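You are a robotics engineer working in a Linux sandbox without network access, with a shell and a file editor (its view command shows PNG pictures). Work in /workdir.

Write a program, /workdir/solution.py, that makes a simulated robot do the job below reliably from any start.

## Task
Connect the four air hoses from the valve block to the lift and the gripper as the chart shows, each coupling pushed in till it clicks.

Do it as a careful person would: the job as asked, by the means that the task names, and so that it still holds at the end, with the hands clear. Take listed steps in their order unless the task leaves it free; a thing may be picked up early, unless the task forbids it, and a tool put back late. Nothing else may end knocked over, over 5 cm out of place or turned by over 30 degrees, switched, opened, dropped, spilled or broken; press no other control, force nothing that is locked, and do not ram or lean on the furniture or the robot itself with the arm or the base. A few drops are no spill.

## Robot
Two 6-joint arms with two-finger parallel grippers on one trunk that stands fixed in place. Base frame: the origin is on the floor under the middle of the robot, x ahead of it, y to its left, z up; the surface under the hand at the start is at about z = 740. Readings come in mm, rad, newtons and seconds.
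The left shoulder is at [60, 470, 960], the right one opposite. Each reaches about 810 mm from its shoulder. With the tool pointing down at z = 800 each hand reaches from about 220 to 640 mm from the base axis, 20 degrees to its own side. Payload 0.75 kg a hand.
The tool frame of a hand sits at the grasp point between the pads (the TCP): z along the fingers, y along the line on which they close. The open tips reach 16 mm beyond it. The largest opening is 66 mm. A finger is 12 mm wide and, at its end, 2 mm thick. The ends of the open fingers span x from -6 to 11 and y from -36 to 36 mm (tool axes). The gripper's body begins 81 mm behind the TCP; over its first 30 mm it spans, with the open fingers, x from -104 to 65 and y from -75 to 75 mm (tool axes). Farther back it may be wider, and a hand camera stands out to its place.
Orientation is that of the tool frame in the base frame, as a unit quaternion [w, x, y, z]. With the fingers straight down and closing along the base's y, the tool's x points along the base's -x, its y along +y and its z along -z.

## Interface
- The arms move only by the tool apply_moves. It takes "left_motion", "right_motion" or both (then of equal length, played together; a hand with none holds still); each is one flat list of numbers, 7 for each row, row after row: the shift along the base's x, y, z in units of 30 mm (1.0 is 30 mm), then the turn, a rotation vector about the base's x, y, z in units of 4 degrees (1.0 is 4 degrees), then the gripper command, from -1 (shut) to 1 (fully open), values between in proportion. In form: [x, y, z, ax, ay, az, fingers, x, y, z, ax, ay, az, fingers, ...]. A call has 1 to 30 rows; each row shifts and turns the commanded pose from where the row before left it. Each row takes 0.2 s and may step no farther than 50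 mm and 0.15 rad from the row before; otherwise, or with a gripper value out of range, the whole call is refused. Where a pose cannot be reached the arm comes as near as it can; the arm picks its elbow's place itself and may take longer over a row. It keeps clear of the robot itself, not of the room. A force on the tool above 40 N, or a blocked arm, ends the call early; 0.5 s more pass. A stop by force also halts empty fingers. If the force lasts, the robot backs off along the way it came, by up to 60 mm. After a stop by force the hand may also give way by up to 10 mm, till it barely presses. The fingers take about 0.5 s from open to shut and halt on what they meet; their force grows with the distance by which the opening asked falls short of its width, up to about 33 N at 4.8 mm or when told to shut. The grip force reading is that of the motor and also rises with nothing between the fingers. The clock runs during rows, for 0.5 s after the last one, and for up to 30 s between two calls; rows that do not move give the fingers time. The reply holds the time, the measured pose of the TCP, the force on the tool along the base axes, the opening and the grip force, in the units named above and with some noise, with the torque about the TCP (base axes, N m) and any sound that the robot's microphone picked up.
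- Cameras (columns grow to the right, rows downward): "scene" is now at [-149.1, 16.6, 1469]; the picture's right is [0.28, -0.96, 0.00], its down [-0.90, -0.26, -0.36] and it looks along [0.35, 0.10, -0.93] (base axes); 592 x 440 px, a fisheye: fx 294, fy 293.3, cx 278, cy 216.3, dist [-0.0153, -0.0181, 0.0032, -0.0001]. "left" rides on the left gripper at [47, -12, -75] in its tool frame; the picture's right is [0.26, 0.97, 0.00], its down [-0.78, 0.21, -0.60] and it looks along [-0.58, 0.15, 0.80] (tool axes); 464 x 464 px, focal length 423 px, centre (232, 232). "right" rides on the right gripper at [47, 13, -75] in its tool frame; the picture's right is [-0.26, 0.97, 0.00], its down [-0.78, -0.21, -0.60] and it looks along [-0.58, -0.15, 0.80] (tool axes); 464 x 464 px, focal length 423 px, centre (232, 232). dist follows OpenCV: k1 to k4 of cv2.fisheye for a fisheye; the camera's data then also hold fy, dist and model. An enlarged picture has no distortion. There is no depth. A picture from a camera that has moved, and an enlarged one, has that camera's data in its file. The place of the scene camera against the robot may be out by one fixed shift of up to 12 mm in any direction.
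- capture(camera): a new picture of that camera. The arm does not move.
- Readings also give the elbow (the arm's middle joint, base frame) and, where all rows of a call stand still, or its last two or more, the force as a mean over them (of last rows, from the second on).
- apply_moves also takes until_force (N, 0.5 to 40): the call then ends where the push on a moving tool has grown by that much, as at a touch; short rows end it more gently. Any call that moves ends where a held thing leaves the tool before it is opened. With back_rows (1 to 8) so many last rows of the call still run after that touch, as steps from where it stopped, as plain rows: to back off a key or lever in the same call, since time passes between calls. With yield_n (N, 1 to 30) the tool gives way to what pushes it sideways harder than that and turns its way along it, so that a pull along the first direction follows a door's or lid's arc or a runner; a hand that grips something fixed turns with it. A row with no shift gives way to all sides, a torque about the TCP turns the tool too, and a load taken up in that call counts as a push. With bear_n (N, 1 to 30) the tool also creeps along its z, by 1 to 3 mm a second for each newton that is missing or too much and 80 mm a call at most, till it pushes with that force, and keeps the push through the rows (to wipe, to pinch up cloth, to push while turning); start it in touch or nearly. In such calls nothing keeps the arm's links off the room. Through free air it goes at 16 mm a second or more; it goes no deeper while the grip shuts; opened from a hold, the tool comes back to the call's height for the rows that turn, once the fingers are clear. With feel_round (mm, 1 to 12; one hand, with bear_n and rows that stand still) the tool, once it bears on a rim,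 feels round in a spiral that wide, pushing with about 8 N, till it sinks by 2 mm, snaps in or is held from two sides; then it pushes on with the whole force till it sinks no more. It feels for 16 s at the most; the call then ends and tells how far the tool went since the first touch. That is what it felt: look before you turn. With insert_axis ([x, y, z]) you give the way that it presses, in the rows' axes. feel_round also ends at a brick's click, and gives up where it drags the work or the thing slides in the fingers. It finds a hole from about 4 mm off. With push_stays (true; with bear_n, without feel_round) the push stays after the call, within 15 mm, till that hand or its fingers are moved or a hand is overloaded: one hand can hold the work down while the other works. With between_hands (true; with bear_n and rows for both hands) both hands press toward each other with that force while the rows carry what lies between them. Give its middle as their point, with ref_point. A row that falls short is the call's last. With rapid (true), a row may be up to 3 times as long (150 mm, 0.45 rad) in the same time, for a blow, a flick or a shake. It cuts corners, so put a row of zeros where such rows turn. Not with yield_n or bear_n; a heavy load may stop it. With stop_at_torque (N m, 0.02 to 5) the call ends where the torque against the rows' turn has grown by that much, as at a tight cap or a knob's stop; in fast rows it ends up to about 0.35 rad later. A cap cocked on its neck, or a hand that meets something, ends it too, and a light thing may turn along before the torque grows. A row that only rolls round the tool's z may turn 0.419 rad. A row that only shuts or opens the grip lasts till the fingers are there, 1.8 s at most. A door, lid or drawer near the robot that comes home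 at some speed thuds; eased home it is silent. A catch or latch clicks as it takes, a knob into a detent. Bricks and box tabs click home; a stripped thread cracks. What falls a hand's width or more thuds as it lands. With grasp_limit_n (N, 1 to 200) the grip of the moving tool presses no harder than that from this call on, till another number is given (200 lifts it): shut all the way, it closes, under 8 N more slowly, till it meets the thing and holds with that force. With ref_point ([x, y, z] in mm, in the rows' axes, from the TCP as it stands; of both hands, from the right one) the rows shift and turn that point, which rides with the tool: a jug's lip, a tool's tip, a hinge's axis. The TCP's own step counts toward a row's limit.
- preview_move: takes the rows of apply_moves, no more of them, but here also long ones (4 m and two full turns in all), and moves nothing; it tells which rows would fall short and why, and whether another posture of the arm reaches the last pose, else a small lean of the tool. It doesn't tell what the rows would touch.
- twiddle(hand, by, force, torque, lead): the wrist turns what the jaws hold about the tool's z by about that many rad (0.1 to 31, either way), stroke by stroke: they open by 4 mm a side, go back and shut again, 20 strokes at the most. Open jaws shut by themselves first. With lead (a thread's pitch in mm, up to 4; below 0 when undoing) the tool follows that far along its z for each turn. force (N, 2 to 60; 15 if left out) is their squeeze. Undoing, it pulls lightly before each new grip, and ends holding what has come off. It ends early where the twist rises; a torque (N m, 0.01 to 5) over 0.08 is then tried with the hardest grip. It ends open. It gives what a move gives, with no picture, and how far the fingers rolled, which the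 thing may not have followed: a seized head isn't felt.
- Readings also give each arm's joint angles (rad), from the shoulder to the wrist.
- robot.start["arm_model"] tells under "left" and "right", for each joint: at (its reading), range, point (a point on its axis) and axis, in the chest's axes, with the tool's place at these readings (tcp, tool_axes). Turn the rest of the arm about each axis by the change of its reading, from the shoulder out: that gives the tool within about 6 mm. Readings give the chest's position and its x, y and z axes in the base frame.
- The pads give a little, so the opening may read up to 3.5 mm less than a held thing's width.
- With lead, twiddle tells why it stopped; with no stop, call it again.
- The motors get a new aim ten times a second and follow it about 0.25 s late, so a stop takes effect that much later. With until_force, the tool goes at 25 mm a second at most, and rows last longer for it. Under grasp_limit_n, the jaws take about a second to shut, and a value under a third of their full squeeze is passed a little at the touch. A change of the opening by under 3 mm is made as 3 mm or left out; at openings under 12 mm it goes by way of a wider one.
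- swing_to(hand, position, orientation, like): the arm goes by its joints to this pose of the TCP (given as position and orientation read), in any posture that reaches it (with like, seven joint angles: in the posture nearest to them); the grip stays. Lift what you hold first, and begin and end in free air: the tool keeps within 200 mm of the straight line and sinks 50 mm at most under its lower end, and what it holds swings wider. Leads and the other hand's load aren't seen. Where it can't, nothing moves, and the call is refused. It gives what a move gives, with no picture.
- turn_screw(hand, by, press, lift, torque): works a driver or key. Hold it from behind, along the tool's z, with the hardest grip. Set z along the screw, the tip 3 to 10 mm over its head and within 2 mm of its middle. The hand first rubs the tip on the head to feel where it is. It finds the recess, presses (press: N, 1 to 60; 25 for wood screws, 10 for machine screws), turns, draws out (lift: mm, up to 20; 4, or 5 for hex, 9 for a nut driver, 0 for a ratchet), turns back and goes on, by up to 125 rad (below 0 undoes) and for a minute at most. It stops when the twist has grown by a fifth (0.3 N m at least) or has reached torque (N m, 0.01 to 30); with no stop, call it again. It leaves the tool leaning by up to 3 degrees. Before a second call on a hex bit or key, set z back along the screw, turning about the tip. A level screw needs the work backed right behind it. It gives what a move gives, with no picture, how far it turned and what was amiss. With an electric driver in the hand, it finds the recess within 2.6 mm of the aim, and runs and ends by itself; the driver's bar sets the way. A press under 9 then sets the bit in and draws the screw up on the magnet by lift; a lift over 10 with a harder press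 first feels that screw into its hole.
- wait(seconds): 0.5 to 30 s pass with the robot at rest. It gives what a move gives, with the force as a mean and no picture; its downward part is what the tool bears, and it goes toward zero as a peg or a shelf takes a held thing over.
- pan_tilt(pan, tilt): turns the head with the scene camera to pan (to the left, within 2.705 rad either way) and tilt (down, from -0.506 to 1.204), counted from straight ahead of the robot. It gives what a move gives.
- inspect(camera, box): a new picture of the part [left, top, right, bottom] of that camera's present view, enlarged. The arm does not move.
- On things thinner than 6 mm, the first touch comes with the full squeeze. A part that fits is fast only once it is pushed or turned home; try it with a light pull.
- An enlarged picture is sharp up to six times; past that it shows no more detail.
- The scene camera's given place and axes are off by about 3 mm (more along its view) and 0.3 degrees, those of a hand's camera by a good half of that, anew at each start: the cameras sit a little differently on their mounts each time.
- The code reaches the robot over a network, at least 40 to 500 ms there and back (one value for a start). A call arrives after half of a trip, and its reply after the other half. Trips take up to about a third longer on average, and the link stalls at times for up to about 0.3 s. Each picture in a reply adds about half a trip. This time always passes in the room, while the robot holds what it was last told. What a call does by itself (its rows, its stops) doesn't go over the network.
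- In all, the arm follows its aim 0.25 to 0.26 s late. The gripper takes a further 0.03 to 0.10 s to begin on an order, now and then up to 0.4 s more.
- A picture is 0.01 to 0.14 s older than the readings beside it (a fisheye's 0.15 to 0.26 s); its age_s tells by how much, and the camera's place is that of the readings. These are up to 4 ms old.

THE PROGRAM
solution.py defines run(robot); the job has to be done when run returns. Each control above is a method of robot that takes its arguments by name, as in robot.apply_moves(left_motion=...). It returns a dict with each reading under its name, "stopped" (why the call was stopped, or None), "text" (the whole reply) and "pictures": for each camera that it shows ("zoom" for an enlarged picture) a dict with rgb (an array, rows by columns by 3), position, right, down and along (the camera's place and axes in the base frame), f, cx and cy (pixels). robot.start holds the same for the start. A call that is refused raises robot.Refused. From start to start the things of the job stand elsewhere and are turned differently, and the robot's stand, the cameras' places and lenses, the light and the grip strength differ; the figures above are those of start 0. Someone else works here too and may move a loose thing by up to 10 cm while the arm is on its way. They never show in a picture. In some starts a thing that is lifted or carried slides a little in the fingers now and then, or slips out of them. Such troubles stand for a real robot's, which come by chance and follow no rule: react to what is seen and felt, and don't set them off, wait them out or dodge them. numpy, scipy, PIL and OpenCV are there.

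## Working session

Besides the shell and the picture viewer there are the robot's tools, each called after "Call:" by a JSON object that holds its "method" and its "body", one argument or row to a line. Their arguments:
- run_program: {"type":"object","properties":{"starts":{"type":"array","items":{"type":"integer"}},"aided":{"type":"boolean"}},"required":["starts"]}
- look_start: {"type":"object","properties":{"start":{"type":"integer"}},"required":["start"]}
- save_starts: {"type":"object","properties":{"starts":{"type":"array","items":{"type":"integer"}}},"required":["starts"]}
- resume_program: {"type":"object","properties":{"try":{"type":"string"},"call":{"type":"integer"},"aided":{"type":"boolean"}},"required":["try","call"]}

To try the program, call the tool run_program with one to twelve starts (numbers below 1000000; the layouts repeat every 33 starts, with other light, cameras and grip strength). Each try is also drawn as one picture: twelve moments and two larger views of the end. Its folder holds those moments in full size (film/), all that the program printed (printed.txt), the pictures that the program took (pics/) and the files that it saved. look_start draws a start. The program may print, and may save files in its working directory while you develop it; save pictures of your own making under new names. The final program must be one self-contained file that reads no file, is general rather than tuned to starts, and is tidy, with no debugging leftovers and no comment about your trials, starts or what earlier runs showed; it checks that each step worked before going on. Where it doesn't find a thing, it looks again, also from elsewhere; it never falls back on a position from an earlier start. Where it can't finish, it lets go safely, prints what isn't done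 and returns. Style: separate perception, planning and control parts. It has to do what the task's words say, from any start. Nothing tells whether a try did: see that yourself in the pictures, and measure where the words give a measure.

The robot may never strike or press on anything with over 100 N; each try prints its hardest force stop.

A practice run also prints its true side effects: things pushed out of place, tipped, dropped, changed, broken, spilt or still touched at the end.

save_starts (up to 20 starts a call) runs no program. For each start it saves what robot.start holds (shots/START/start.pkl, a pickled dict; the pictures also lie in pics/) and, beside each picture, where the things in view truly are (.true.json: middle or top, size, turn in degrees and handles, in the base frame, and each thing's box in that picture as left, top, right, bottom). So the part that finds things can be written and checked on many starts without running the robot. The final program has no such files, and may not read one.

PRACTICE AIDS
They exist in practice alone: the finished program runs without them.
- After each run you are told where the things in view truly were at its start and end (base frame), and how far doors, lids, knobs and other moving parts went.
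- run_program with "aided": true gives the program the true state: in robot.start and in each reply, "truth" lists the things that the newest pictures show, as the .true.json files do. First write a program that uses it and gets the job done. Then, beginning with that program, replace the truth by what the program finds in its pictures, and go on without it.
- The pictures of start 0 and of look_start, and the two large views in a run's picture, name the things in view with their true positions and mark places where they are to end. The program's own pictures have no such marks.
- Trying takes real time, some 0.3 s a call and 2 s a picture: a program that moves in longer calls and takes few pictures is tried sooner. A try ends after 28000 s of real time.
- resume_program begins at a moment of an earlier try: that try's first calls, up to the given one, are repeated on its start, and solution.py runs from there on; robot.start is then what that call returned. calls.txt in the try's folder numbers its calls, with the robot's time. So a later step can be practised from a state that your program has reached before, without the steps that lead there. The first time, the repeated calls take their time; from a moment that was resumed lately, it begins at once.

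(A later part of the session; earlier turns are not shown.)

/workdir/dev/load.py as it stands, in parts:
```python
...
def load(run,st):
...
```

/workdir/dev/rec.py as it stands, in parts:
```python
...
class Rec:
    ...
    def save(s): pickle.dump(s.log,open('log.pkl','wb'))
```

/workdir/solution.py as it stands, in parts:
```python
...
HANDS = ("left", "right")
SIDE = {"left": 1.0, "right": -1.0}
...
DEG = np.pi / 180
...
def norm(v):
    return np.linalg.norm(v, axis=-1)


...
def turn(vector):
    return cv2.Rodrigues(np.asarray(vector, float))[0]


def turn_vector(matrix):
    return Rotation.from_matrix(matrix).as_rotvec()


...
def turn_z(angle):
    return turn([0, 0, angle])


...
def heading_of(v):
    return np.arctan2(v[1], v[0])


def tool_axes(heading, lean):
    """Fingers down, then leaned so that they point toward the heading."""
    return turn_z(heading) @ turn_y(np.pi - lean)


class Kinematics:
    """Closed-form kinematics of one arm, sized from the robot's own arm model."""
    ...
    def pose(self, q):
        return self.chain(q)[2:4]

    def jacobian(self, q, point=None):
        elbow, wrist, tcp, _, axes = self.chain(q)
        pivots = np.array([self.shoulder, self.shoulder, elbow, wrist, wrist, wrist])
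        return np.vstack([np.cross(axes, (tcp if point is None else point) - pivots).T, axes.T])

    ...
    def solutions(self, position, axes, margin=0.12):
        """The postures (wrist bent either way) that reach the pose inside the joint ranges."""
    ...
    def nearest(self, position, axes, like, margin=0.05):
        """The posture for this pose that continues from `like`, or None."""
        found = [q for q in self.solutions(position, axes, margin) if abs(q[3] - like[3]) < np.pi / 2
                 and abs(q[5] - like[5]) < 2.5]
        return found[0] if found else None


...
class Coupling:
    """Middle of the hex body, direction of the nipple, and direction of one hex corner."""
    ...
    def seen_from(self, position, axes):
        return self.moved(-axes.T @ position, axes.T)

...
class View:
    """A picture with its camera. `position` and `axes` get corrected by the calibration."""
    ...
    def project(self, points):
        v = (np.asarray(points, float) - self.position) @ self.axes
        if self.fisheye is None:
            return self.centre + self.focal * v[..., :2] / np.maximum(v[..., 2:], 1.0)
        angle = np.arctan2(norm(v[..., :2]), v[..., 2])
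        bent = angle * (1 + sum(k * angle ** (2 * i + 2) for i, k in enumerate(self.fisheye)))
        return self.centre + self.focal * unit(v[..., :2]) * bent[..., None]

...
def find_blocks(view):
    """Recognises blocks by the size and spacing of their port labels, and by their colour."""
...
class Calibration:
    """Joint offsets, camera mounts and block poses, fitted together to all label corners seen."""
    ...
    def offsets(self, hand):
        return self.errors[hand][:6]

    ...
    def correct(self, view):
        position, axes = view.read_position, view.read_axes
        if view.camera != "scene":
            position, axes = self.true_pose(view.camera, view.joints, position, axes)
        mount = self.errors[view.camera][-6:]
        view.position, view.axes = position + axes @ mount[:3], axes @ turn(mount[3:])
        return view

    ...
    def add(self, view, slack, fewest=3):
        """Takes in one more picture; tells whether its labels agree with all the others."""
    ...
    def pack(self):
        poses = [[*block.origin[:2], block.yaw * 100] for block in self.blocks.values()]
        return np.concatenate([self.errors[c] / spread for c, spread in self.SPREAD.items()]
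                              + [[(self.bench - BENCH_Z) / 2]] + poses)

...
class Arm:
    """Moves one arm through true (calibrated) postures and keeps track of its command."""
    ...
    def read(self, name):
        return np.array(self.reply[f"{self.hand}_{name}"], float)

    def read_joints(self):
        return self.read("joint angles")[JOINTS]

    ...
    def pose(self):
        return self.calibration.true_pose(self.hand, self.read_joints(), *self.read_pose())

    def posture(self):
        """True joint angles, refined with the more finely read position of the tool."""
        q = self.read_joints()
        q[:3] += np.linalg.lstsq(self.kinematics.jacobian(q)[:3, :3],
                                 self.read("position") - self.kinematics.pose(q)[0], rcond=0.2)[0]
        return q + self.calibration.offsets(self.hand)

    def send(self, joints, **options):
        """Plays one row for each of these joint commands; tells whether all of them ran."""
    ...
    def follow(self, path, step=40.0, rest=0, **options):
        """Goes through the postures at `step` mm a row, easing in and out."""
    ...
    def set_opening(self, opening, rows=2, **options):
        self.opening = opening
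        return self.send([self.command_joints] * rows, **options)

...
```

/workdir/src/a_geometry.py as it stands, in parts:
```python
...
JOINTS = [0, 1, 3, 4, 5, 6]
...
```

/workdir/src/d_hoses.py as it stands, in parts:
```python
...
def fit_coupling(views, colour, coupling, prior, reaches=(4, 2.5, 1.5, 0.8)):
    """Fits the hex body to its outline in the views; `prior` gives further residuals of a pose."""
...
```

```bash
cd /workdir && cat src/d_hoses.py src/f_arm.py exp.py dev/rec.py dev/load.py show.py mont.py
```

```text
# ======================================================================================
# Perception: colours and couplings
# ======================================================================================

def chroma(view):
    """White-balanced colour of each pixel as a complex number (its angle is the hue), and brightness."""
    if "chroma" not in view.cache:
        rgb = cv2.GaussianBlur(view.rgb.astype(np.float32), (0, 0), 0.6)
        top = rgb.max(axis=2)
        grey = rgb[(np.ptp(rgb, axis=2) < 0.27 * top) & (top > 70) & (top < 250)]
        if len(grey) > 2000:
            cast = np.median(grey / grey.mean(axis=1, keepdims=True), axis=0)
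            rgb = rgb / cast.astype(np.float32)
        red, green, blue = np.moveaxis(rgb, 2, 0)
        view.cache["chroma"] = red - (green + blue) / 2 + 0.866j * (green - blue), rgb.max(axis=2)
    return view.cache["chroma"]


def strength(view, colour):
    """How much of a hose's colour each pixel has."""
    if colour not in view.cache:
        turned = chroma(view)[0] * np.exp(-1j * HUES[colour] * DEG)
        width = HUE_WIDTHS[colour] * DEG
        view.cache[colour] = np.float32(np.abs(turned) * np.clip(3 - 2 * np.abs(np.angle(turned)) / width, 0, 1))
    return view.cache[colour]


def colour_mask(view, colour):
    if ("mask", colour) not in view.cache:
        amount = strength(view, colour)
        peak = cv2.dilate(amount, np.ones((5, 5), np.uint8))
        view.cache["mask", colour] = np.uint8((amount > 0.27 * chroma(view)[1] + 4) & (amount > 0.45 * peak))
    return view.cache["mask", colour]


def outline(view, coupling, spacing=1.5):
    """Points on the hex body's outline (as blends of its vertices) and their outward normals."""
    pixels = view.project(coupling.vertices())
    ring = cv2.convexHull(np.float32(pixels), returnPoints=False).ravel()
    blends, normals = [], []
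    for i, j in zip(ring, np.roll(ring, -1)):
        side = pixels[j] - pixels[i]
        count = min(int(norm(side) / max(spacing * view.scale(coupling.middle), 2)), 30)
        normal = unit([side[1], -side[0]])
        for t in (np.arange(count) + 0.5) / max(count, 1):
            blends.append(np.eye(12)[i] * (1 - t) + np.eye(12)[j] * t)
            normals.append(normal * np.sign(normal @ (pixels[i] - pixels.mean(axis=0))))
    return np.reshape(blends, (-1, 12)), np.reshape(normals, (-1, 2))


def find_outline(view, colour, coupling, reach):
    """Where the colour ends near each outline point: (blends, normals, pixels) of those found."""
    blends, normals = outline(view, coupling)
    pixels = view.project(blends @ coupling.vertices())
    span = max(reach * view.scale(coupling.middle), 1.5) + 2.5
    steps = np.arange(-span, span, 0.5)
    profile = sample(strength(view, colour), pixels[:, None] + steps[:, None] * normals[:, None])
    inner, outer = profile[:, :-8], profile[:, 8:]
    merit = (inner - 2 * outer) * (1 - 0.4 * np.abs(steps[4:-4]) / span)
    rows, best = np.arange(len(pixels)), merit.argmax(axis=1)
    drop = np.maximum(-np.gradient(profile, axis=1), 0) * (np.abs(np.arange(len(steps)) - best[:, None] - 4) <= 5)
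    weight = np.maximum(drop - 0.3 * drop.max(axis=1, keepdims=True), 0) + 1e-9
    edges = pixels + (weight @ steps / weight.sum(axis=1))[:, None] * normals
    good = (merit[rows, best] > 5) & view.inside(edges, 3)
    good &= sample(colour_mask(view, colour), np.round(edges - 2 * normals)) > 0
    return blends[good], normals[good], edges[good]


def fit_coupling(views, colour, coupling, prior, reaches=(4, 2.5, 1.5, 0.8)):
    """Fits the hex body to its outline in the views; `prior` gives further residuals of a pose."""
    for reach in reaches:
        found = [(view, *find_outline(view, colour, coupling, reach)) for view in views]

        def misses(candidate):
            corners = candidate.vertices()
            return np.concatenate([np.sum((view.project(blends @ corners) - edges) * normals, axis=1)
                                   for view, blends, normals, edges in found])

        soft = np.concatenate([np.full(len(edges), max(0.25 * reach * view.scale(coupling.middle), 0.5))
                               for view, _, _, edges in found])
        for _ in range(5):
            weights = 0.8 / np.sqrt(1 + (misses(coupling) / soft) ** 2)
            trials = [coupling] + [coupling.nudged(step) for step in np.eye(6) * 1e-3]
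            r = np.array([np.r_[misses(trial) * weights, prior(trial)] for trial in trials])
            slope = (r[1:] - r[0]) / 1e-3
            damping = np.diag([0.01] * 3 + [10.0] * 3)
            coupling = coupling.nudged(-np.linalg.solve(slope @ slope.T + damping, slope @ r[0]))
    return coupling


# ======================================================================================
# Control: one arm
# ======================================================================================

class Arm:
    """Moves one arm through true (calibrated) postures and keeps track of its command."""

    FRICTION = np.array([0.016, 0.0085, 0.007, 0.012, 0.009, 0.016])    # how far each joint trails, rad
    SAG = np.array([0.0, 0.006, -0.001, 0.0, -0.001, 0.0])

    def __init__(self, robot, hand, calibration):
        self.robot, self.hand, self.calibration = robot, hand, calibration
        self.kinematics = calibration.kinematics[hand]
        self.reply = robot.start
        self.opening = self.read("finger_gap")
        self.command = self.read_pose()
        self.command_joints = self.read_joints()

    def read(self, name):
        return np.array(self.reply[f"{self.hand}_{name}"], float)

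    def read_joints(self):
        return self.read("joint angles")[JOINTS]

    def read_pose(self):
        return self.read("position"), self.kinematics.pose(self.read_joints())[1]

    def pose(self):
        return self.calibration.true_pose(self.hand, self.read_joints(), *self.read_pose())

    def posture(self):
        """True joint angles, refined with the more finely read position of the tool."""
        q = self.read_joints()
        q[:3] += np.linalg.lstsq(self.kinematics.jacobian(q)[:3, :3],
                                 self.read("position") - self.kinematics.pose(q)[0], rcond=0.2)[0]
        return q + self.calibration.offsets(self.hand)

    def send(self, joints, **options):
        """Plays one row for each of these joint commands; tells whether all of them ran."""
        grip = float(np.clip(self.opening / 33 - 1, -1, 1))
        for first in range(0, len(joints), 30):
            rows = []
            for q in joints[first:first + 30]:
                position, axes = self.kinematics.pose(q)
                rows += [*((position - self.command[0]) / 30), *(turn_vector(axes @ self.command[1].T) / (4 * DEG)), grip]
                self.command, self.command_joints = (position, axes), q
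            self.reply = self.robot.apply_moves(**{f"{self.hand}_motion": [float(v) for v in rows]}, **options)
            if self.reply["stopped"] or "out of reach" in self.reply["text"]:
                self.command, self.command_joints = self.read_pose(), self.read_joints()
                return False
        return True

    def follow(self, path, step=40.0, rest=0, **options):
        """Goes through the postures at `step` mm a row, easing in and out."""
        knots = [self.command_joints] + [q - self.calibration.offsets(self.hand) for q in path]
        dense = [knots[0]]
        for a, b in zip(knots, knots[1:]):
            dense += list(np.linspace(a, b, int(np.abs(b - a).max() / 0.04) + 2)[1:])
        poses = [self.kinematics.pose(q) for q in dense]
        rate = min(0.135, step / 200)
        rows = np.cumsum([0] + [max(norm(p1 - p0) / step, norm(turn_vector(r1 @ r0.T)) / rate,
                                    np.abs(q1 - q0).max() / (1.6 * rate), 1e-6)
                                for (p0, r0), (p1, r1), q0, q1 in zip(poses, poses[1:], dense, dense[1:])])
        count = int(np.ceil(rows[-1] + (2 if rows[-1] > 2 else 0)))
        speeds = np.minimum(np.minimum(np.arange(1, count + 1), np.arange(count, 0, -1)), 3)
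        marks = np.cumsum(speeds) / speeds.sum() * rows[-1]
        joints = list(np.array([np.interp(marks, rows, column) for column in np.transpose(dense)]).T)
        return self.send(joints + joints[-1:] * rest, **options)

    def set_opening(self, opening, rows=2, **options):
        self.opening = opening
        return self.send([self.command_joints] * rows, **options)

import sys, pickle, time; sys.path.insert(0,'/workdir/dev')
from rec import Rec
def run(robot):
    robot=Rec(robot)
    try: main(robot)
    finally: robot.save()
def main(robot):
    kin={h:Kinematics(robot.start['arm_model'][h],np.round(robot.start['chest position'])) for h in HANDS}
    cal=Calibration(kin); arms={h:Arm(robot,h,cal) for h in HANDS}
    def pic(c,box=None):
        r=robot.capture(camera=c) if box is None else robot.inspect(camera=c,box=[float(v) for v in box])
        return cal.correct(View(c,r['pictures'][c if box is None else 'zoom'],None if c=='scene' else arms[c].read_joints()))
    def park(h):
        q=kin[h].solutions(np.array([300,520*SIDE[h],1020.]),tool_axes(-70*DEG*SIDE[h],10*DEG))[0]
        arms[h].follow([q],rest=1)
    for h in HANDS: park(h)
    robot.pan_tilt(pan=0,tilt=.9); wide=pic('scene')
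    def zoom(X,mm):
        c=wide.project(X); r=mm/2*wide.focal[0]/norm(X-wide.position)
        return pic('scene',[*(c-r),*(c+r)])
    v=zoom(np.array([420,0,780.]),700); cal.blocks=find_blocks(v)
    print({k:(b.origin,round(b.yaw/DEG)) for k,b in cal.blocks.items()})
    for k,b in cal.blocks.items(): print(cal.add(zoom(b.origin,260),.03,2),end=' ')
    zoom(cal.blocks['valve'].to_world([240,30,80]),560)
    for h in HANDS: zoom(np.array([400,360*SIDE[h],740.]),560); pic(h)
    for h in HANDS:
        sg=SIDE[h]; near=cal.blocks['lift' if h=='left' else 'gripper'].origin; far=cal.blocks['valve'].origin
        for hd,ln,w,d in [(-35,-15,.5,310),(-75,5,.5,300),(5,5,.5,300),(-35,25,.3,230),(-80,35,.6,240),(-30,-35,0,220)]:
            R=tool_axes(hd*DEG*sg,ln*DEG); p=near+(far-near)*w-R@(np.array([47,-12*sg,-75])+d*np.array([-.577,.153*sg,.802]))
            s=sorted(kin[h].solutions(p,R),key=lambda q:abs(q[3]))
            if not s: print('no ik',hd,ln); continue
            arms[h].follow([s[0]],rest=2); v=pic(h); t=time.time(); ok=cal.add(v,.2)
            print(ok,len(cal.sightings[-1][1]),round(time.time()-t,1),end='; ')
        for tg,hd in (([330,330*sg,740],0),([230,300*sg,740],-20*sg)):
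            R=tool_axes(hd*DEG,-33*DEG); p=tg-R@(np.array([47,-12*sg,-75])+340*np.array([-.577,.153*sg,.802]))
            s=kin[h].solutions(p,R)
            if s: arms[h].follow([s[0]],rest=2); pic(h)
            else: print('no ik')
        park(h)
    print()
    for c,e in cal.errors.items(): print(c,e[:-6]/DEG,e[-6:-3],e[-3:]/DEG)
    print({k:(b.origin,round(b.yaw/DEG,1)) for k,b in cal.blocks.items()})
    pickle.dump((list(cal.blocks),cal.pack()),open('cal.pkl','wb'))
"""Development only: records the calls of a try."""
import pickle, numpy as np
np.set_printoptions(precision=2, suppress=True, linewidth=200)
class Rec:
    def __init__(s,robot,verbose=False):
        s.r=robot; s.start=robot.start; s.Refused=robot.Refused; s.log=[]; s.last=robot.start; s.tag=''; s.verbose=verbose; s.n=0; s.npic=0
    def __getattr__(s,name):
        def call(**kw):
            r=getattr(s.r,name)(**kw); s.n+=1
            if name in('capture','inspect'):
                c=kw['camera']; s.npic+=1
                s.log.append(dict(kind='pic',n=s.n,c=c,tag=s.tag,box=kw.get('box'),pic=r['pictures'][c if name=='capture' else 'zoom'],truth=r.get('truth'),r={k:v for k,v in s.last.items() if k not in('pictures','truth','text')}))
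            else:
                if 'time_s' in r: s.last=r
                s.log.append(dict(kind=name,n=s.n,kw=kw,tag=s.tag,r={k:v for k,v in r.items() if k not in('pictures',)}))
                extra=[l for l in r['text'].split('\n') if not l.startswith(('time_s','left_','right_','chest','head','left joints','right joints'))]
                if extra: print('   !',s.n,r.get('time_s'),*extra)
            return r
        return call
    def save(s): pickle.dump(s.log,open('log.pkl','wb'))
import glob,pickle,sys
sys.path.insert(0,'/workdir')
from mont import mont
exec(''.join(open(f).read() for f in sorted(glob.glob('/workdir/src/*.py'))))
np.set_printoptions(precision=2, suppress=True, linewidth=200)
def load(run,st):
    d=f'/workdir/runs/{run:03d}_start{st}'
    log=pickle.load(open(d+'/log.pkl','rb')); S=pickle.load(open('/workdir/shots/0/start.pkl','rb'))
    kin={h:Kinematics(S['arm_model'][h],np.array([0,0,960.])) for h in HANDS}
    cal=Calibration(kin); ks,x=pickle.load(open(d+'/cal.pkl','rb'))[:2]; cal.blocks={k:Block(k,[0,0,0],0) for k in ks}; cal.unpack(x)
    V=[]
    for e in log:
        if e['kind']=='pic':
            v=cal.correct(View(e['c'],e['pic'],None if e['c']=='scene' else np.array(e['r'][e['c']+'_joint angles'])[JOINTS])); v.e=e; V.append(v)
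    return cal,V,log
def bgr(v): return np.ascontiguousarray(v.rgb[...,::-1])
def draw(im,v,c,k=1,col=(255,0,255),o=(0,0)):
    f=lambda X:np.int32(((v.project(X)+.5-o)*k-.5)*16)
    cv2.polylines(im,[cv2.convexHull(f(c.vertices()))],True,col,1,cv2.LINE_AA,4)
    cv2.polylines(im,[cv2.convexHull(f(np.vstack([c.circle(HEX_HALF,NIPPLE_RADIUS,16),c.circle(HEX_HALF+NIPPLE_LENGTH,NIPPLE_RADIUS,16)])))],True,(255,255,0),1,cv2.LINE_AA,4)
def crop(v,c,size=300,mm=75,others=()):
    u=v.project(c.middle+3*c.axis); r=mm/2*v.scale(c.middle); o=u-r; k=size/2/r
    im=cv2.warpAffine(bgr(v),np.array([[k,0,(.5-o[0])*k-.5],[0,k,(.5-o[1])*k-.5]]),(size,size),flags=cv2.INTER_CUBIC); draw(im,v,c,k,o=o)
    for x in others: draw(im,v,x,k,(0,255,0),o)
    return im
def truec(t):
    h=(t['yaw']+90)*DEG; a=-turn_z(h)[:,0]
    return Coupling(np.array(t['centre'])-3*a,a)
import sys,glob,pickle
from mont import *
d=sys.argv[1]; cols=int(sys.argv[2]); size=int(sys.argv[3]); sel=eval(sys.argv[4])
log=[e for e in pickle.load(open(glob.glob(f'runs/{d}*/log.pkl')[0],'rb')) if e['kind']=='pic']
sel=[i for i in sel if i<len(log)]
mont([cv2.resize(log[i]['pic']['rgb'][...,::-1],(size,size),interpolation=cv2.INTER_AREA if size<464 else cv2.INTER_CUBIC) for i in sel],cols,'tmp/a.png',1,[f"{i} {log[i]['c']} {log[i]['tag']}" for i in sel]); print(len(log))
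import cv2, numpy as np, sys
def mont(ims, cols, out, scale=1.0, labels=None):
    ims=[cv2.imread(i) if isinstance(i,str) else i for i in ims]
    ims=[cv2.cvtColor(i,cv2.COLOR_GRAY2BGR) if i.ndim==2 else i for i in ims]
    if scale!=1: ims=[cv2.resize(i,None,fx=scale,fy=scale,interpolation=cv2.INTER_AREA if scale<1 else cv2.INTER_CUBIC) for i in ims]
    h=max(i.shape[0] for i in ims); w=max(i.shape[1] for i in ims)
    rows=(len(ims)+cols-1)//cols
    M=np.zeros((rows*h,cols*w,3),np.uint8)
    for k,i in enumerate(ims):
        r,c=divmod(k,cols); M[r*h:r*h+i.shape[0],c*w:c*w+i.shape[1]]=i
        if labels: cv2.putText(M,str(labels[k]),(c*w+4,r*h+16),0,0.55,(0,255,255),2)
    cv2.imwrite(out,M)
if __name__=='__main__':
    fs=sys.argv[4:]
    mont(fs,int(sys.argv[2]),sys.argv[1],float(sys.argv[3]),[f.split('/')[-1][:-4] for f in fs])
```

View /workdir/start0/pics/000_scene.png

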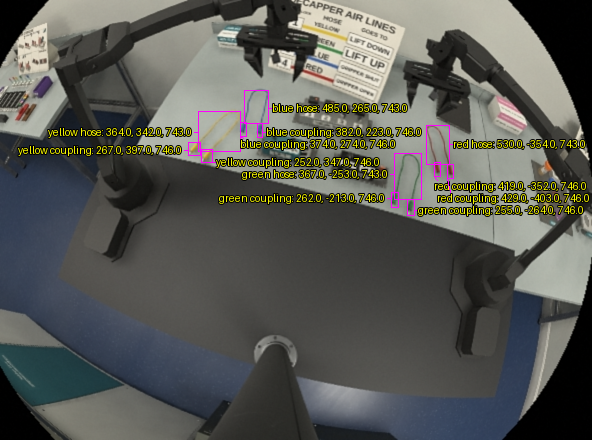

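```bash
cd /workdir && ls runs runs/006_start0 && python3 show.py 006 4 400 "range(0,40,1)" && python3 - <<'E'
import pickle
log=pickle.load(open('runs/006_start0/log.pkl','rb'))
print([(i,e['c'],e['tag']) for i,e in enumerate([e for e in log if e['kind']=='pic'])])
E
cat shots/0/pics/000_scene.true.json | python3 -c "
import json,sys
d=json.load(sys.stdin)
for t in (d if isinstance(d,list) else d.values()): print(str(t)[:260])"
```

```text
runs:
002_start1
004_start0
005_start0
006_start0
007_start0
008_start0
008_start17
008_start18
008_start7
009_start0
009_start17
009_start18
009_start7

runs/006_start0:
calls.txt
film
film.png
log.pkl
pics
printed.txt
solution.py
17
[(0, 'scene', ''), (1, 'left', ''), (2, 'left', ''), (3, 'left', ''), (4, 'scene', ''), (5, 'left', ''), (6, 'left', ''), (7, 'scene', ''), (8, 'left', ''), (9, 'scene', ''), (10, 'left', ''), (11, 'scene', ''), (12, 'left', ''), (13, 'scene', ''), (14, 'scene', ''), (15, 'scene', ''), (16, 'scene', '')]
0.0
[{'name': 'yellow hose', 'centre': [364.0, 342.0, 743.0], 'corners': [[274.0, 341.0, 746.0], [425.0, 306.0, 742.0], [438.0, 336.0, 742.0], [288.0, 391.0, 746.0]], 'top_z': 746.0, 'box': [198, 111, 240, 151]}, {'name': 'yellow coupling', 'centre': [267.0, 397.0
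```

View /workdir/tmp/a.png

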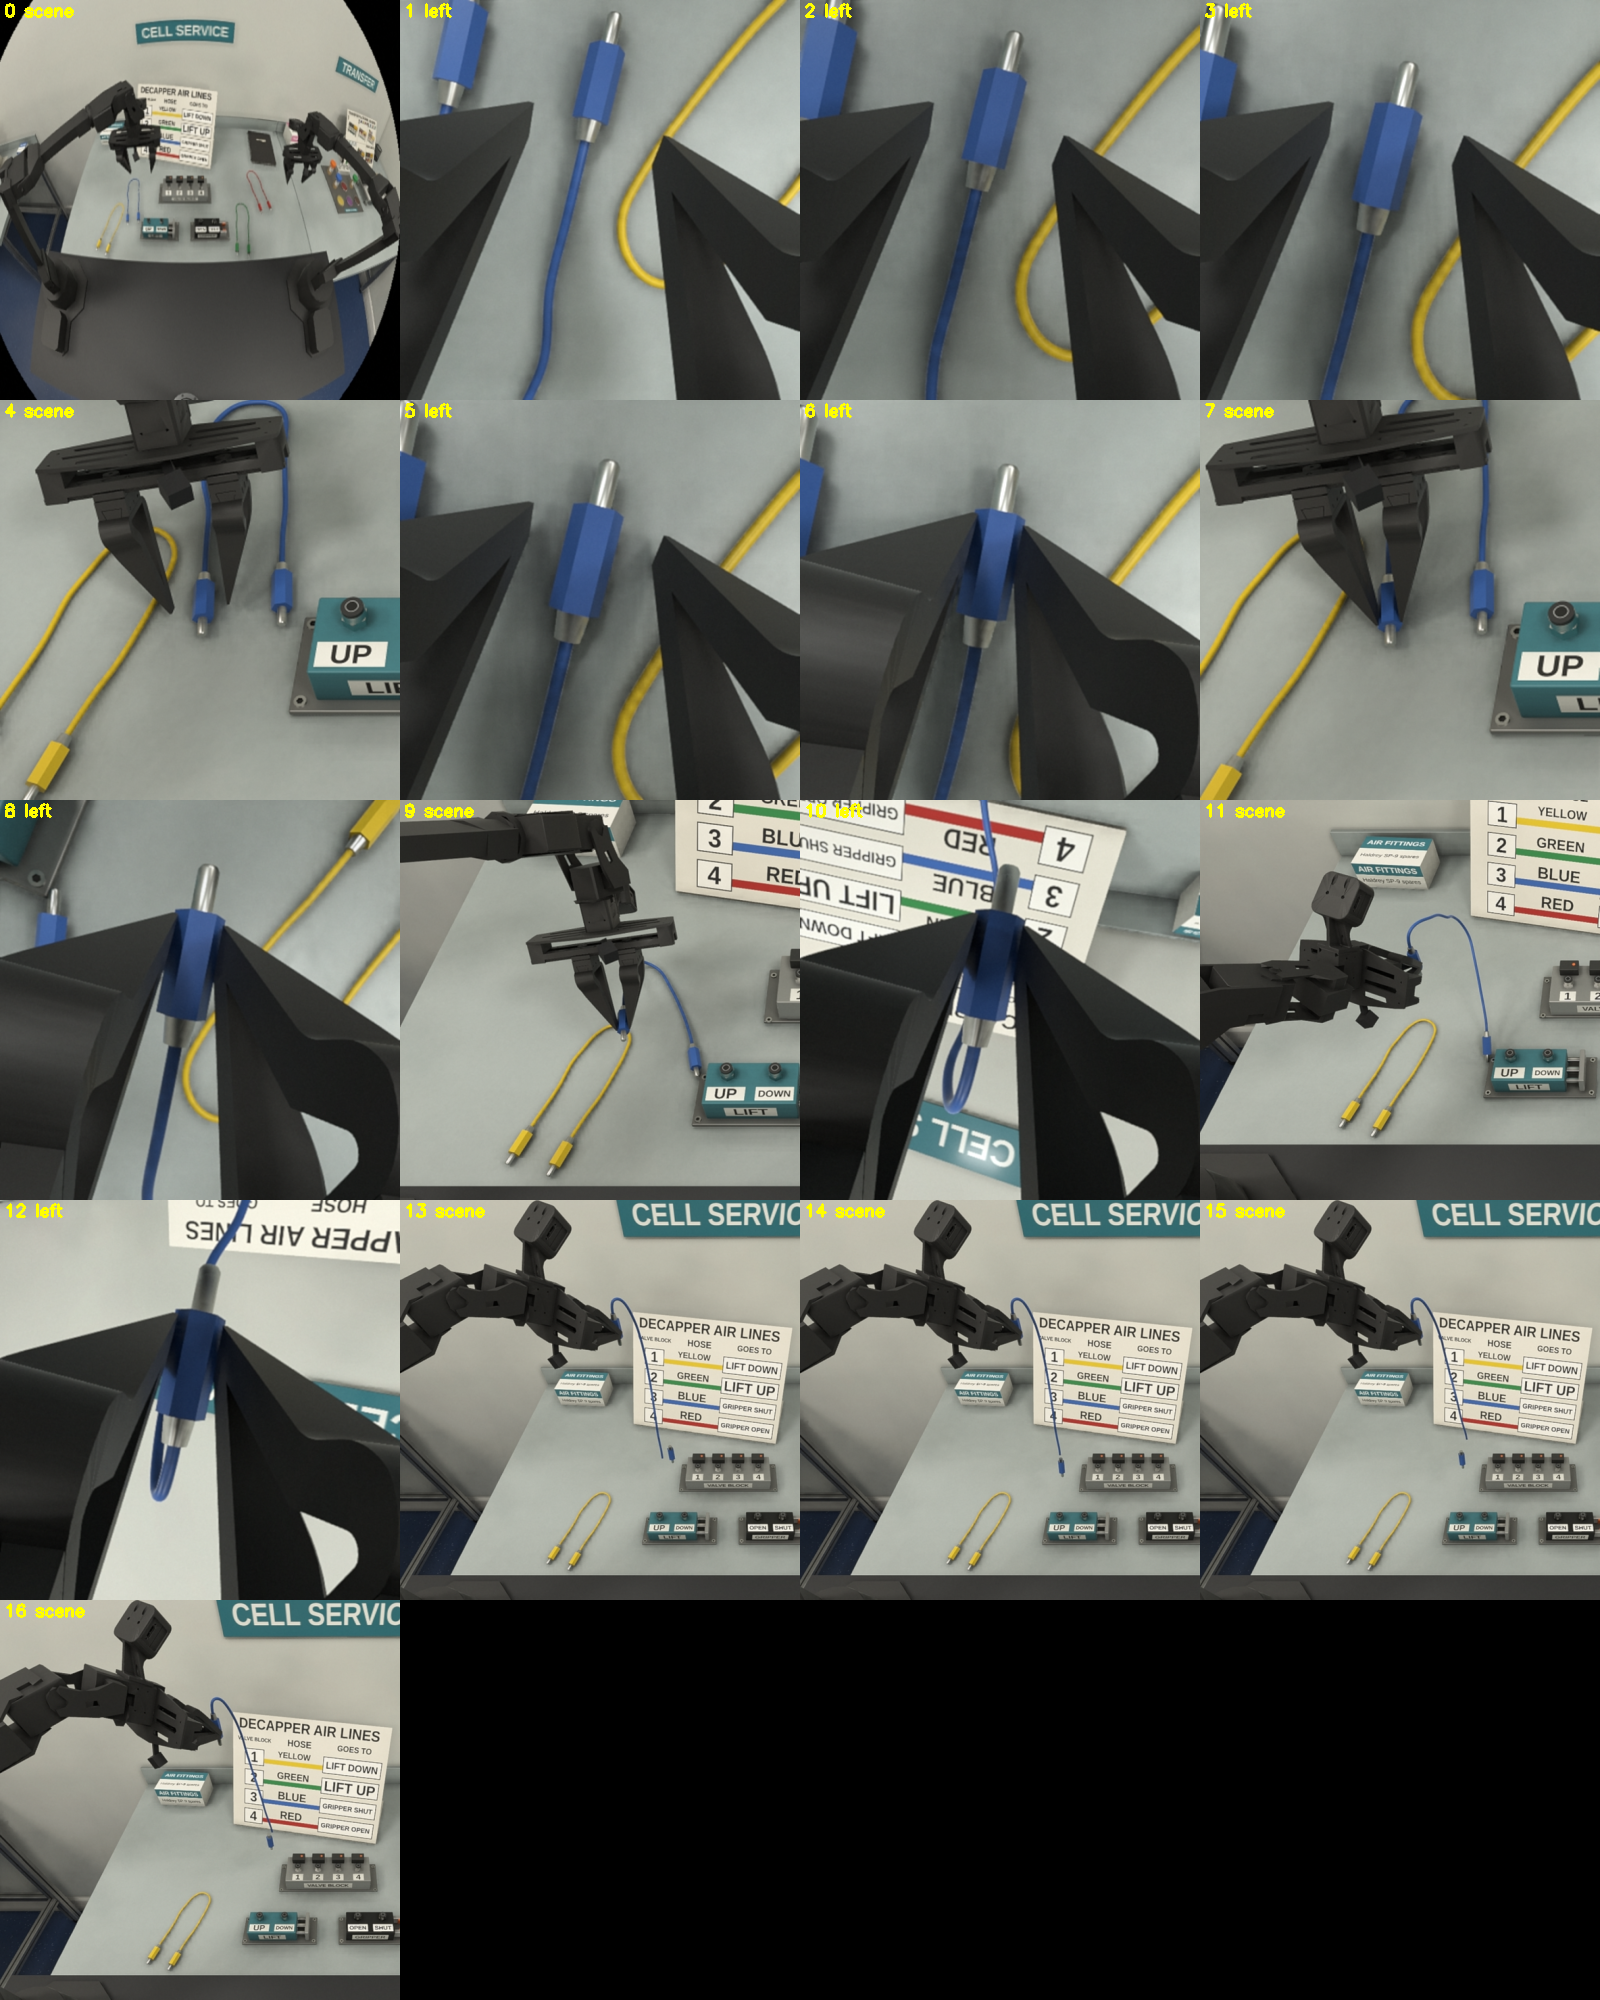

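```bash
cd /workdir && python3 - <<'E'
import json
d=json.load(open('shots/0/pics/000_scene.true.json'))
print(d.keys())
for k,v in d.items():
    if isinstance(v,list):
        for t in v[:3]: print(t)
        print([t['name'] for t in v])
E
cat runs/006_start0/solution.py | tail -50; cat runs/006_start0/printed.txt | cut -c1-200 | tail -30
```

```text
dict_keys(['time_s', 'things'])
{'name': 'yellow hose', 'centre': [364.0, 342.0, 743.0], 'corners': [[274.0, 341.0, 746.0], [425.0, 306.0, 742.0], [438.0, 336.0, 742.0], [288.0, 391.0, 746.0]], 'top_z': 746.0, 'box': [198, 111, 240, 151]}
{'name': 'yellow coupling', 'centre': [267.0, 397.0, 746.0], 'size': [14.0, 12.0, 49.0], 'yaw': -106.0, 'tilt': 90, 'foot_top_z': [740.0, 752.0], 'box': [188, 142, 200, 155]}
{'name': 'yellow coupling', 'centre': [252.0, 347.0, 746.0], 'size': [14.0, 12.0, 49.0], 'yaw': -106.0, 'tilt': 90, 'foot_top_z': [740.0, 752.0], 'box': [201, 149, 212, 162]}
['yellow hose', 'yellow coupling', 'yellow coupling', 'green hose', 'green coupling', 'green coupling', 'blue hose', 'blue coupling', 'blue coupling', 'red hose', 'red coupling', 'red coupling']
import sys; sys.path.insert(0,'/workdir/dev')
from base import *
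def run(robot):
    b=Bot(robot); h='left'
    try:
        b.go('right',[330,-400,1000],tool(0,0))
        b.head()
        c=np.array([374,274,746.]); az=9; a=rot([0,0,np.radians(az)])[:,0]; c=c+3*a
        R=tool(az,-35); G=np.array([0,0,10.])
        p=c-R@G
        b.go(h,p-R[:,2]*60,R,g=0.1); b.pic(h)
        b.go(h,p-R[:,2]*20,step=10); b.pic(h)
        b.go(h,p+[0,0,8],step=5); b.pic(h); b.zoom(c,250)
        b.go(h,p+[0,0,-15],step=2,until_force=6); b.pic(h)
        b.go(h,hold=2)
        b.go(h,g=-1,hold=3); b.pic(h); b.zoom(c,120)
        b.go(h,b.cmd[h][0]+[0,0,100],step=20); b.pic(h); b.zoom(b.cmd[h][0],400)
        b.go(h,b.cmd[h][0]+[0,0,100],tool(-20,55),step=20); b.pic(h); b.zoom(b.cmd[h][0]-[0,0,100],500); print(b.q(h))
        b.go(h,[400,180,1200],tool(-40,55),step=20); b.pic(h); 
        for i in range(4): b.zoom([400,180,1000],600)
    finally: b.save()
1.8 r p [ 329.1 -397.1 1004.3] dp [-0.9  2.9  4.3] dr [ 0.34  0.11 -0.11] F [3.4, 0.6, 1.0] gap 66.0 0.0 
5.7 l p [411.9 282.8 803.7] dp [-4.72  2.05  0.36] dr [ 0.   -0.2   0.87] F [-4.0, 1.5, 0.6] gap 36.0 0.0 
7.6 l p [394.6 280.4 776.4] dp [0.64 3.24 5.83] dr [-0.46 -0.82  1.15] F [1.3, 0.4, 1.1] gap 36.0 0.0 
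9.1 l p [382.8 278.4 766.5] dp [0.17 3.03 4.31] dr [-0.34 -0.56  1.23] F [2.5, 0.0, 0.2] gap 36.0 0.1 
11.5 l p [381.5 278.6 760.3] dp [-1.13  3.23 21.11] dr [-0.21 -0.33  0.94] F [4.2, -1.0, 1.2] gap 36.0 0.2 stopped in row 6 (left hand): the force on the tool changed by as much as was asked; the comm
13.1 l p [380.2 279.  761. ] dp [-1.3  0.4  0.7] dr [ 0.08  0.37 -0.03] F [-1.2, 1.2, 0.7] gap 36.0 0.1 
14.7 l p [380.2 278.9 761. ] dp [-1.3  0.3  0.7] dr [ 0.08  0.37 -0.03] F [1.3, 0.0, -0.3] gap 12.4 33.3 
16.8 l p [378.8 278.7 852.6] dp [-2.7  0.1 -7.7] dr [0.24 1.48 0.01] F [0.2, 0.8, -2.8] gap 12.4 32.5 
20.5 l p [383.6 277.5 960.9] dp [ 2.1 -1.1  0.6] dr [0.42 0.55 0.17] F [3.1, -2.5, 0.7] gap 12.4 32.9 
[ 0.68 -0.24  2.49 -1.66  0.27  1.86]
24.2 l p [ 402.1  180.6 1194.1] dp [ 2.1  0.6 -5.9] dr [ 0.89  0.73 -0.17] F [-3.4, 2.7, -2.3] gap 12.4 33.2 
```

```bash
cd /workdir && cat > dev/common.py <<'E'

import sys, pickle, time; sys.path.insert(0,'/workdir/dev')
from rec import Rec
def run(robot):
    robot=Rec(robot)
    b=B(robot)
    try: main(b)
    finally:
        robot.save(); pickle.dump((list(b.cal.blocks),b.cal.pack(),b.note),open('cal.pkl','wb'))
def truec(t):
    h=(t['yaw']+90)*DEG; a=-turn_z(h)[:,0]
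    return Coupling(np.array(t['centre'])-3*a,a)
class B:
    def __init__(s,robot):
        s.robot=robot; s.note={}
        s.kin={h:Kinematics(robot.start['arm_model'][h],np.round(robot.start['chest position'])) for h in HANDS}
        s.cal=Calibration(s.kin); s.arms={h:Arm(robot,h,s.cal) for h in HANDS}
    def pic(s,c,box=None):
        r=s.robot.capture(camera=c) if box is None else s.robot.inspect(camera=c,box=[float(v) for v in box])
        s.truth=r.get('truth')
        return s.cal.correct(View(c,r['pictures'][c if box is None else 'zoom'],None if c=='scene' else s.arms[c].read_joints()))
    def park(s,h):
        q=s.kin[h].solutions(np.array([300,520*SIDE[h],1020.]),tool_axes(-70*DEG*SIDE[h],10*DEG))[0]
        s.arms[h].follow([q],rest=1)
    def zoom(s,X,mm):
        c=s.wide.project(X); r=mm/2*s.wide.focal[0]/norm(X-s.wide.position)
        return s.pic('scene',[*(c-r),*(c+r)])
    def aim(s,h,X,hd,ln,d):
        sg=SIDE[h]; R=tool_axes(hd*DEG,ln*DEG); p=X-R@(np.array([47,-12*sg,-75])+d*np.array([-.577,.153*sg,.802]))
        q=sorted(s.kin[h].solutions(p,R),key=lambda q:abs(q[3]))
        if not q: print('no ik',hd,ln); return None
        s.arms[h].follow([q[0]],rest=2); return s.pic(h)
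    def calibrate(s,hands=HANDS):
        cal=s.cal
        for h in HANDS: s.park(h)
        s.robot.pan_tilt(pan=0,tilt=.9); s.wide=s.pic('scene')
        v=s.zoom(np.array([420,0,780.]),700); cal.blocks=find_blocks(v)
        for k,b in cal.blocks.items(): print(cal.add(s.zoom(b.origin,260),.03,2),end=' ')
        for h in hands:
            sg=SIDE[h]; near=cal.blocks['lift' if h=='left' else 'gripper'].origin; far=cal.blocks['valve'].origin
            for hd,ln,w,d in [(-35,-15,.5,310),(-75,5,.5,300),(5,5,.5,300),(-35,25,.3,280),(-80,35,.6,280)]:
                v=s.aim(h,near+(far-near)*w,hd*sg,ln,d)
                if v: print(cal.add(v,.2),end=' ')
            s.park(h)
        print()
    def line(s,h,p,R,step=20,**kw):
        a=s.arms[h]; q=a.command_joints+s.cal.offsets(h); p0,R0=a.kinematics.pose(q); w=turn_vector(R@R0.T); path=[]
        for t in np.linspace(0,1,int(max(norm(p-p0)/10,norm(w)/.05))+2)[1:]:
            q=a.kinematics.nearest(p0+t*(p-p0),turn(w*t)@R0,q); assert q is not None; path.append(q)
        return a.follow(path,step,**kw)
    def goto(s,h,p,R,step=40,**kw):
        a=s.arms[h]; q=sorted(s.kin[h].solutions(p,R),key=lambda q:abs(q-a.command_joints)[3:].sum())[0]
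        return a.follow([q],step,**kw)
    def settle(s,h,p,R,n=4,tol=.4):
        a=s.arms[h]; want=a.kinematics.nearest(p,R,a.posture())
        for i in range(n):
            e=want-a.posture(); P,Q=a.pose()
            print('   settle',P-p,turn_vector(Q@R.T)/DEG,e*1000,(a.command_joints-a.read_joints())*1000)
            if norm(P-p)<tol: break
            lever=norm(a.kinematics.jacobian(want)[:3].T)+40
            move=np.abs(e)*lever>.25
            cmd=np.where(move,want-s.cal.offsets(h)+np.sign(e)*Arm.FRICTION*.85-Arm.SAG,a.command_joints)
            cmd=np.where(move&((cmd-a.command_joints-e)*np.sign(e)<0),a.command_joints+e,cmd)
            a.send([(cmd+a.command_joints)/2,cmd,cmd])
E
cat > exp.py <<'E'
def main(b):
    T=[t for t in b.robot.start['truth'] if t['name']=='blue coupling']; c=truec(max(T,key=lambda t:t['centre'][1]))
    b.calibrate(['left']); h='left'; a=b.arms[h]
    b.robot.tag='c'
    V=[b.aim(h,c.middle,hd,ln,d) for hd,ln,d in [(-80,-30,170),(-80,0,170),(-40,-10,170),(10,-10,170),(10,-40,170)]]
    flat=lambda k:np.r_[k.axis[2]/.02]
    c=fit_coupling([v for v in V if v],'blue',c,flat,(6,4,2.5,1.5,.8)); print(c.middle,c.axis,c.corner); b.note['c']=(c.middle,c.axis,c.corner)
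    hd=heading_of(-c.axis); R=tool_axes(hd,-35*DEG); p=c.middle-R@np.array([0,0,11.])
    a.opening=34
    b.goto(h,p+[0,0,25],R,20); b.line(h,p+[0,0,4],R,8); b.settle(h,p+[0,0,3],R); b.robot.tag='g'; b.pic(h)
    b.line(h,p,R,3); b.settle(h,p,R); b.pic(h); print(a.read('contact_force'))
    a.set_opening(0); print(a.read('finger_gap')); b.pic(h); b.zoom(c.middle,120)
    b.note['held']=vars(c.seen_from(*a.pose()))
    b.line(h,p+[0,0,120],R,20,rest=1); b.pic(h)
E
cat src/*.py dev/common.py exp.py > solution.py
```

```text
(no output)
```

Call:
{"method": "run_program", "body": {
  "starts": [0],
  "aided": true
}}

```text
start 0: the program ran to its end; ended at 67 s after 47 calls; force stops 0; side effects: air blue hose a is still touched; picture: runs/010_start0/film.png
truly, at the start (base frame, mm): yellow hose middle [364.0, 342.0, 743.0]; yellow coupling middle [267.0, 397.0, 746.0], turned -106.0 degrees; yellow coupling middle [252.0, 347.0, 746.0], turned -106.0 degrees; green hose middle [367.0, -253.0, 743.0]; green coupling middle [262.0, -213.0, 746.0], turned -98.0 degrees; green coupling middle [255.0, -264.0, 746.0], turned -98.0 degrees; blue hose middle [485.0, 265.0, 743.0]; blue coupling middle [374.0, 274.0, 746.0], turned -81.0 degrees; blue coupling middle [382.0, 223.0, 746.0], turned -81.0 degrees; red hose middle [530.0, -354.0, 743.0]; red coupling middle [419.0, -352.0, 746.0], turned -78.0 degrees; red coupling middle [429.0, -403.0, 746.0], turned -78.0 degrees
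truly, at the end (base frame, mm): yellow hose middle [364.0, 342.0, 743.0]; yellow coupling middle [267.0, 397.0, 746.0], turned -106.0 degrees; yellow coupling middle [252.0, 347.0, 746.0], turned -106.0 degrees; green hose middle [367.0, -253.0, 743.0]; green coupling middle [262.0, -213.0, 746.0], turned -98.0 degrees; green coupling middle [255.0, -264.0, 746.0], turned -98.0 degrees; blue hose middle [474.0, 283.0, 786.0]; blue coupling middle [372.0, 278.0, 859.0], turned -81.0 degrees; blue coupling middle [383.0, 214.0, 746.0], turned -73.0 degrees; red hose middle [530.0, -354.0, 743.0]; red coupling middle [419.0, -352.0, 746.0], turned -78.0 degrees; red coupling middle [429.0, -403.0, 746.0], turned -78.0 degrees; hose chart middle [745.0, 66.0, 873.0], turned -101.0 degrees
True True True True True True True True 
[384.38 272.2  745.32] [-0.99 -0.15 -0.  ] [-0.15  0.99 -0.03]
   settle [-2.64  1.46  5.28] [-0.14 -0.3   0.56] [  3.02  24.45 -26.58  -4.72   8.83  -2.66] [  2.5   23.35 -27.06  -4.83  10.6   -2.09]
   settle [-2.73  0.21 -1.81] [ 0.28  0.34 -0.18] [-3.4  -2.1  -5.97  2.28  1.83 -0.66] [ 11.1   19.8  -32.64  -7.92  12.44  -0.09]
   settle [5.69 0.31 6.02] [-0.71 -0.37  1.13] [ 12.21   8.91   9.78 -11.72  -8.17  -2.66] [ -2.1   -3.59 -22.61  -1.52   4.27  -2.09]
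   settle [-4.56  1.87 -1.06] [ 0.28 -0.17  0.14] [ -1.67  11.15 -27.19   2.28  17.83  -0.66] [ 13.1   12.86 -20.55  -7.92  11.18  -0.09]
   settle [0.39 3.31 3.48] [-0.27 -0.33  1.18] [ 11.84  17.05 -18.87  -7.39   9.56  -2.34] [ 11.5   16.54 -17.87  -7.39   9.56  -2.34]
   settle [-2.24  1.45  0.85] [ 0.18 -0.2   0.25] [  0.21  10.62 -17.29   1.61   9.56  -2.34] [ 15.1   28.59 -36.74  -8.59  19.12  -2.34]
   settle [-2.12  0.74  0.97] [0.12 0.58 0.21] [ 1.07  1.94 -4.68 -2.39 -6.44 -2.34] [ 15.1   30.21 -42.03   7.81  12.69  -2.34]
   settle [-1.76  0.5   0.88] [ 0.14  0.59 -0.5 ] [ -1.49  -0.62   0.76   2.61 -10.44   2.66] [ 12.17  29.15 -41.71  -7.59 -17.09   2.66]
[ 3.3 -2.3  0.4]
12.4
```

```bash
cd /workdir && cat > tmp/fr.py <<'E'
import sys; sys.path.insert(0,'dev')
from load import *
for run,st in [(9,0),(9,7),(9,17),(9,18)]:
  cal,V,log=load(run,st); S=pickle.load(open(f'shots/{st}/start.pkl','rb'))
  for h in HANDS:
    k=cal.kinematics[h]; q0=np.array(S[h+'_joint angles'])[JOINTS]
    def sim(x):
        p=np.array(S[h+'_position'])+x[:3]; R=turn(x[3:6]/1000)@k.pose(q0)[1]; q=q0.copy(); out=[]; qc=q0
        f=x[6:12]/1000; sag=np.r_[0,x[12:14],0,x[14],0]/1000
        for e in log:
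            if e['kind']=='apply_moves' and h+'_motion' in e['kw']:
                if e['r']['stopped'] or 'out of reach' in e['r']['text']: break
                for r in np.reshape(e['kw'][h+'_motion'],(-1,7)):
                    p=p+r[:3]*30; R=turn(r[3:6]*4*DEG)@R; qc=k.nearest(p,R,qc,-1); q=np.clip(q,qc+sag-f,qc+sag+f)
                qr=np.array(e['r'][h+'_joint angles'])[JOINTS]; out.append((qr-q)*1000); q=qr
        return np.array(out)
    x0=np.r_[[0]*6,16,8.5,7,12,9,16,6,0,0.]
    r=least_squares(lambda x:np.r_[sim(x).ravel(),(x-x0)*.05],x0)
    print(st,h,r.x.round(1),sim(r.x).std(0),len(sim(r.x)), turn_vector(turn(r.x[3:6]/1000)@k.pose(q0)[1]@tool_axes(0,0).T)*1000)
E
python3 tmp/fr.py; python3 show.py 010 4 400 "range(10,20)"
```

```text
0 left [ -0.9   0.4   6.7 -16.5  -8.2   1.1   4.8   6.1   7.3   2.3   1.4   5.4  10.4   7.2  -0.7] [2.48 4.11 4.33 3.88 2.77 3.19] 10 [ 0.8   6.05 -3.  ]
0 right [ -1.    0.4   9.3  12.8 -14.4  -0.7   4.4   8.3  14.    1.    3.7   4.2  16.1  13.9  -7.1] [1.76 5.44 5.96 2.76 5.2  3.79] 10 [-2.18  2.29  4.35]
7 left [  1.6  -2.8   8.1 -19.6 -16.1   0.6   3.3  10.1  21.8   3.5  10.5   6.6   4.2  16.3   3.4] [1.62 3.81 3.38 1.47 1.66 1.88] 5 [ 0.29 -1.96 -3.4 ]
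7 right [  0.9   0.5   5.6   4.7 -17.1   0.3   4.9   8.3  11.9   3.2   4.8   6.5   7.6   8.    4.4] [0.69 0.93 1.22 0.43 0.11 1.03] 4 [-1.75 -0.9   0.3 ]
17 left [  1.5   0.9  10.4 -16.3 -17.4   1.    7.3  -0.   -2.2   6.1  14.7   8.2  13.8  -6.9   5.7] [0.02 1.44 0.72 0.02 0.57 0.02] 2 [ 4.65 -1.18 -5.03]
17 right [ -1.3  -0.6   8.8   3.8 -14.3   1.   11.1   5.8   7.9   2.7   3.2   8.2  16.2  17.  -15.5] [0.97 1.75 1.59 0.45 0.74 0.62] 4 [-3.43  1.53  3.  ]
18 left [ -1.9  -0.4  10.1 -19.3 -14.7  -1.8   5.4   7.2  11.1   0.7   2.6   6.5  16.5   6.6  -0.9] [1.53 2.94 2.58 1.53 3.2  3.07] 5 [-1.05 -1.64 -7.8 ]
18 right [  1.5   0.9   7.8  13.8 -13.3  -1.    1.6   8.5  14.    2.3   6.3   2.8   2.4  21.9  -5.2] [2.38 2.15 2.27 0.54 1.2  2.85] 4 [-0.95 -0.74  6.03]
20
```

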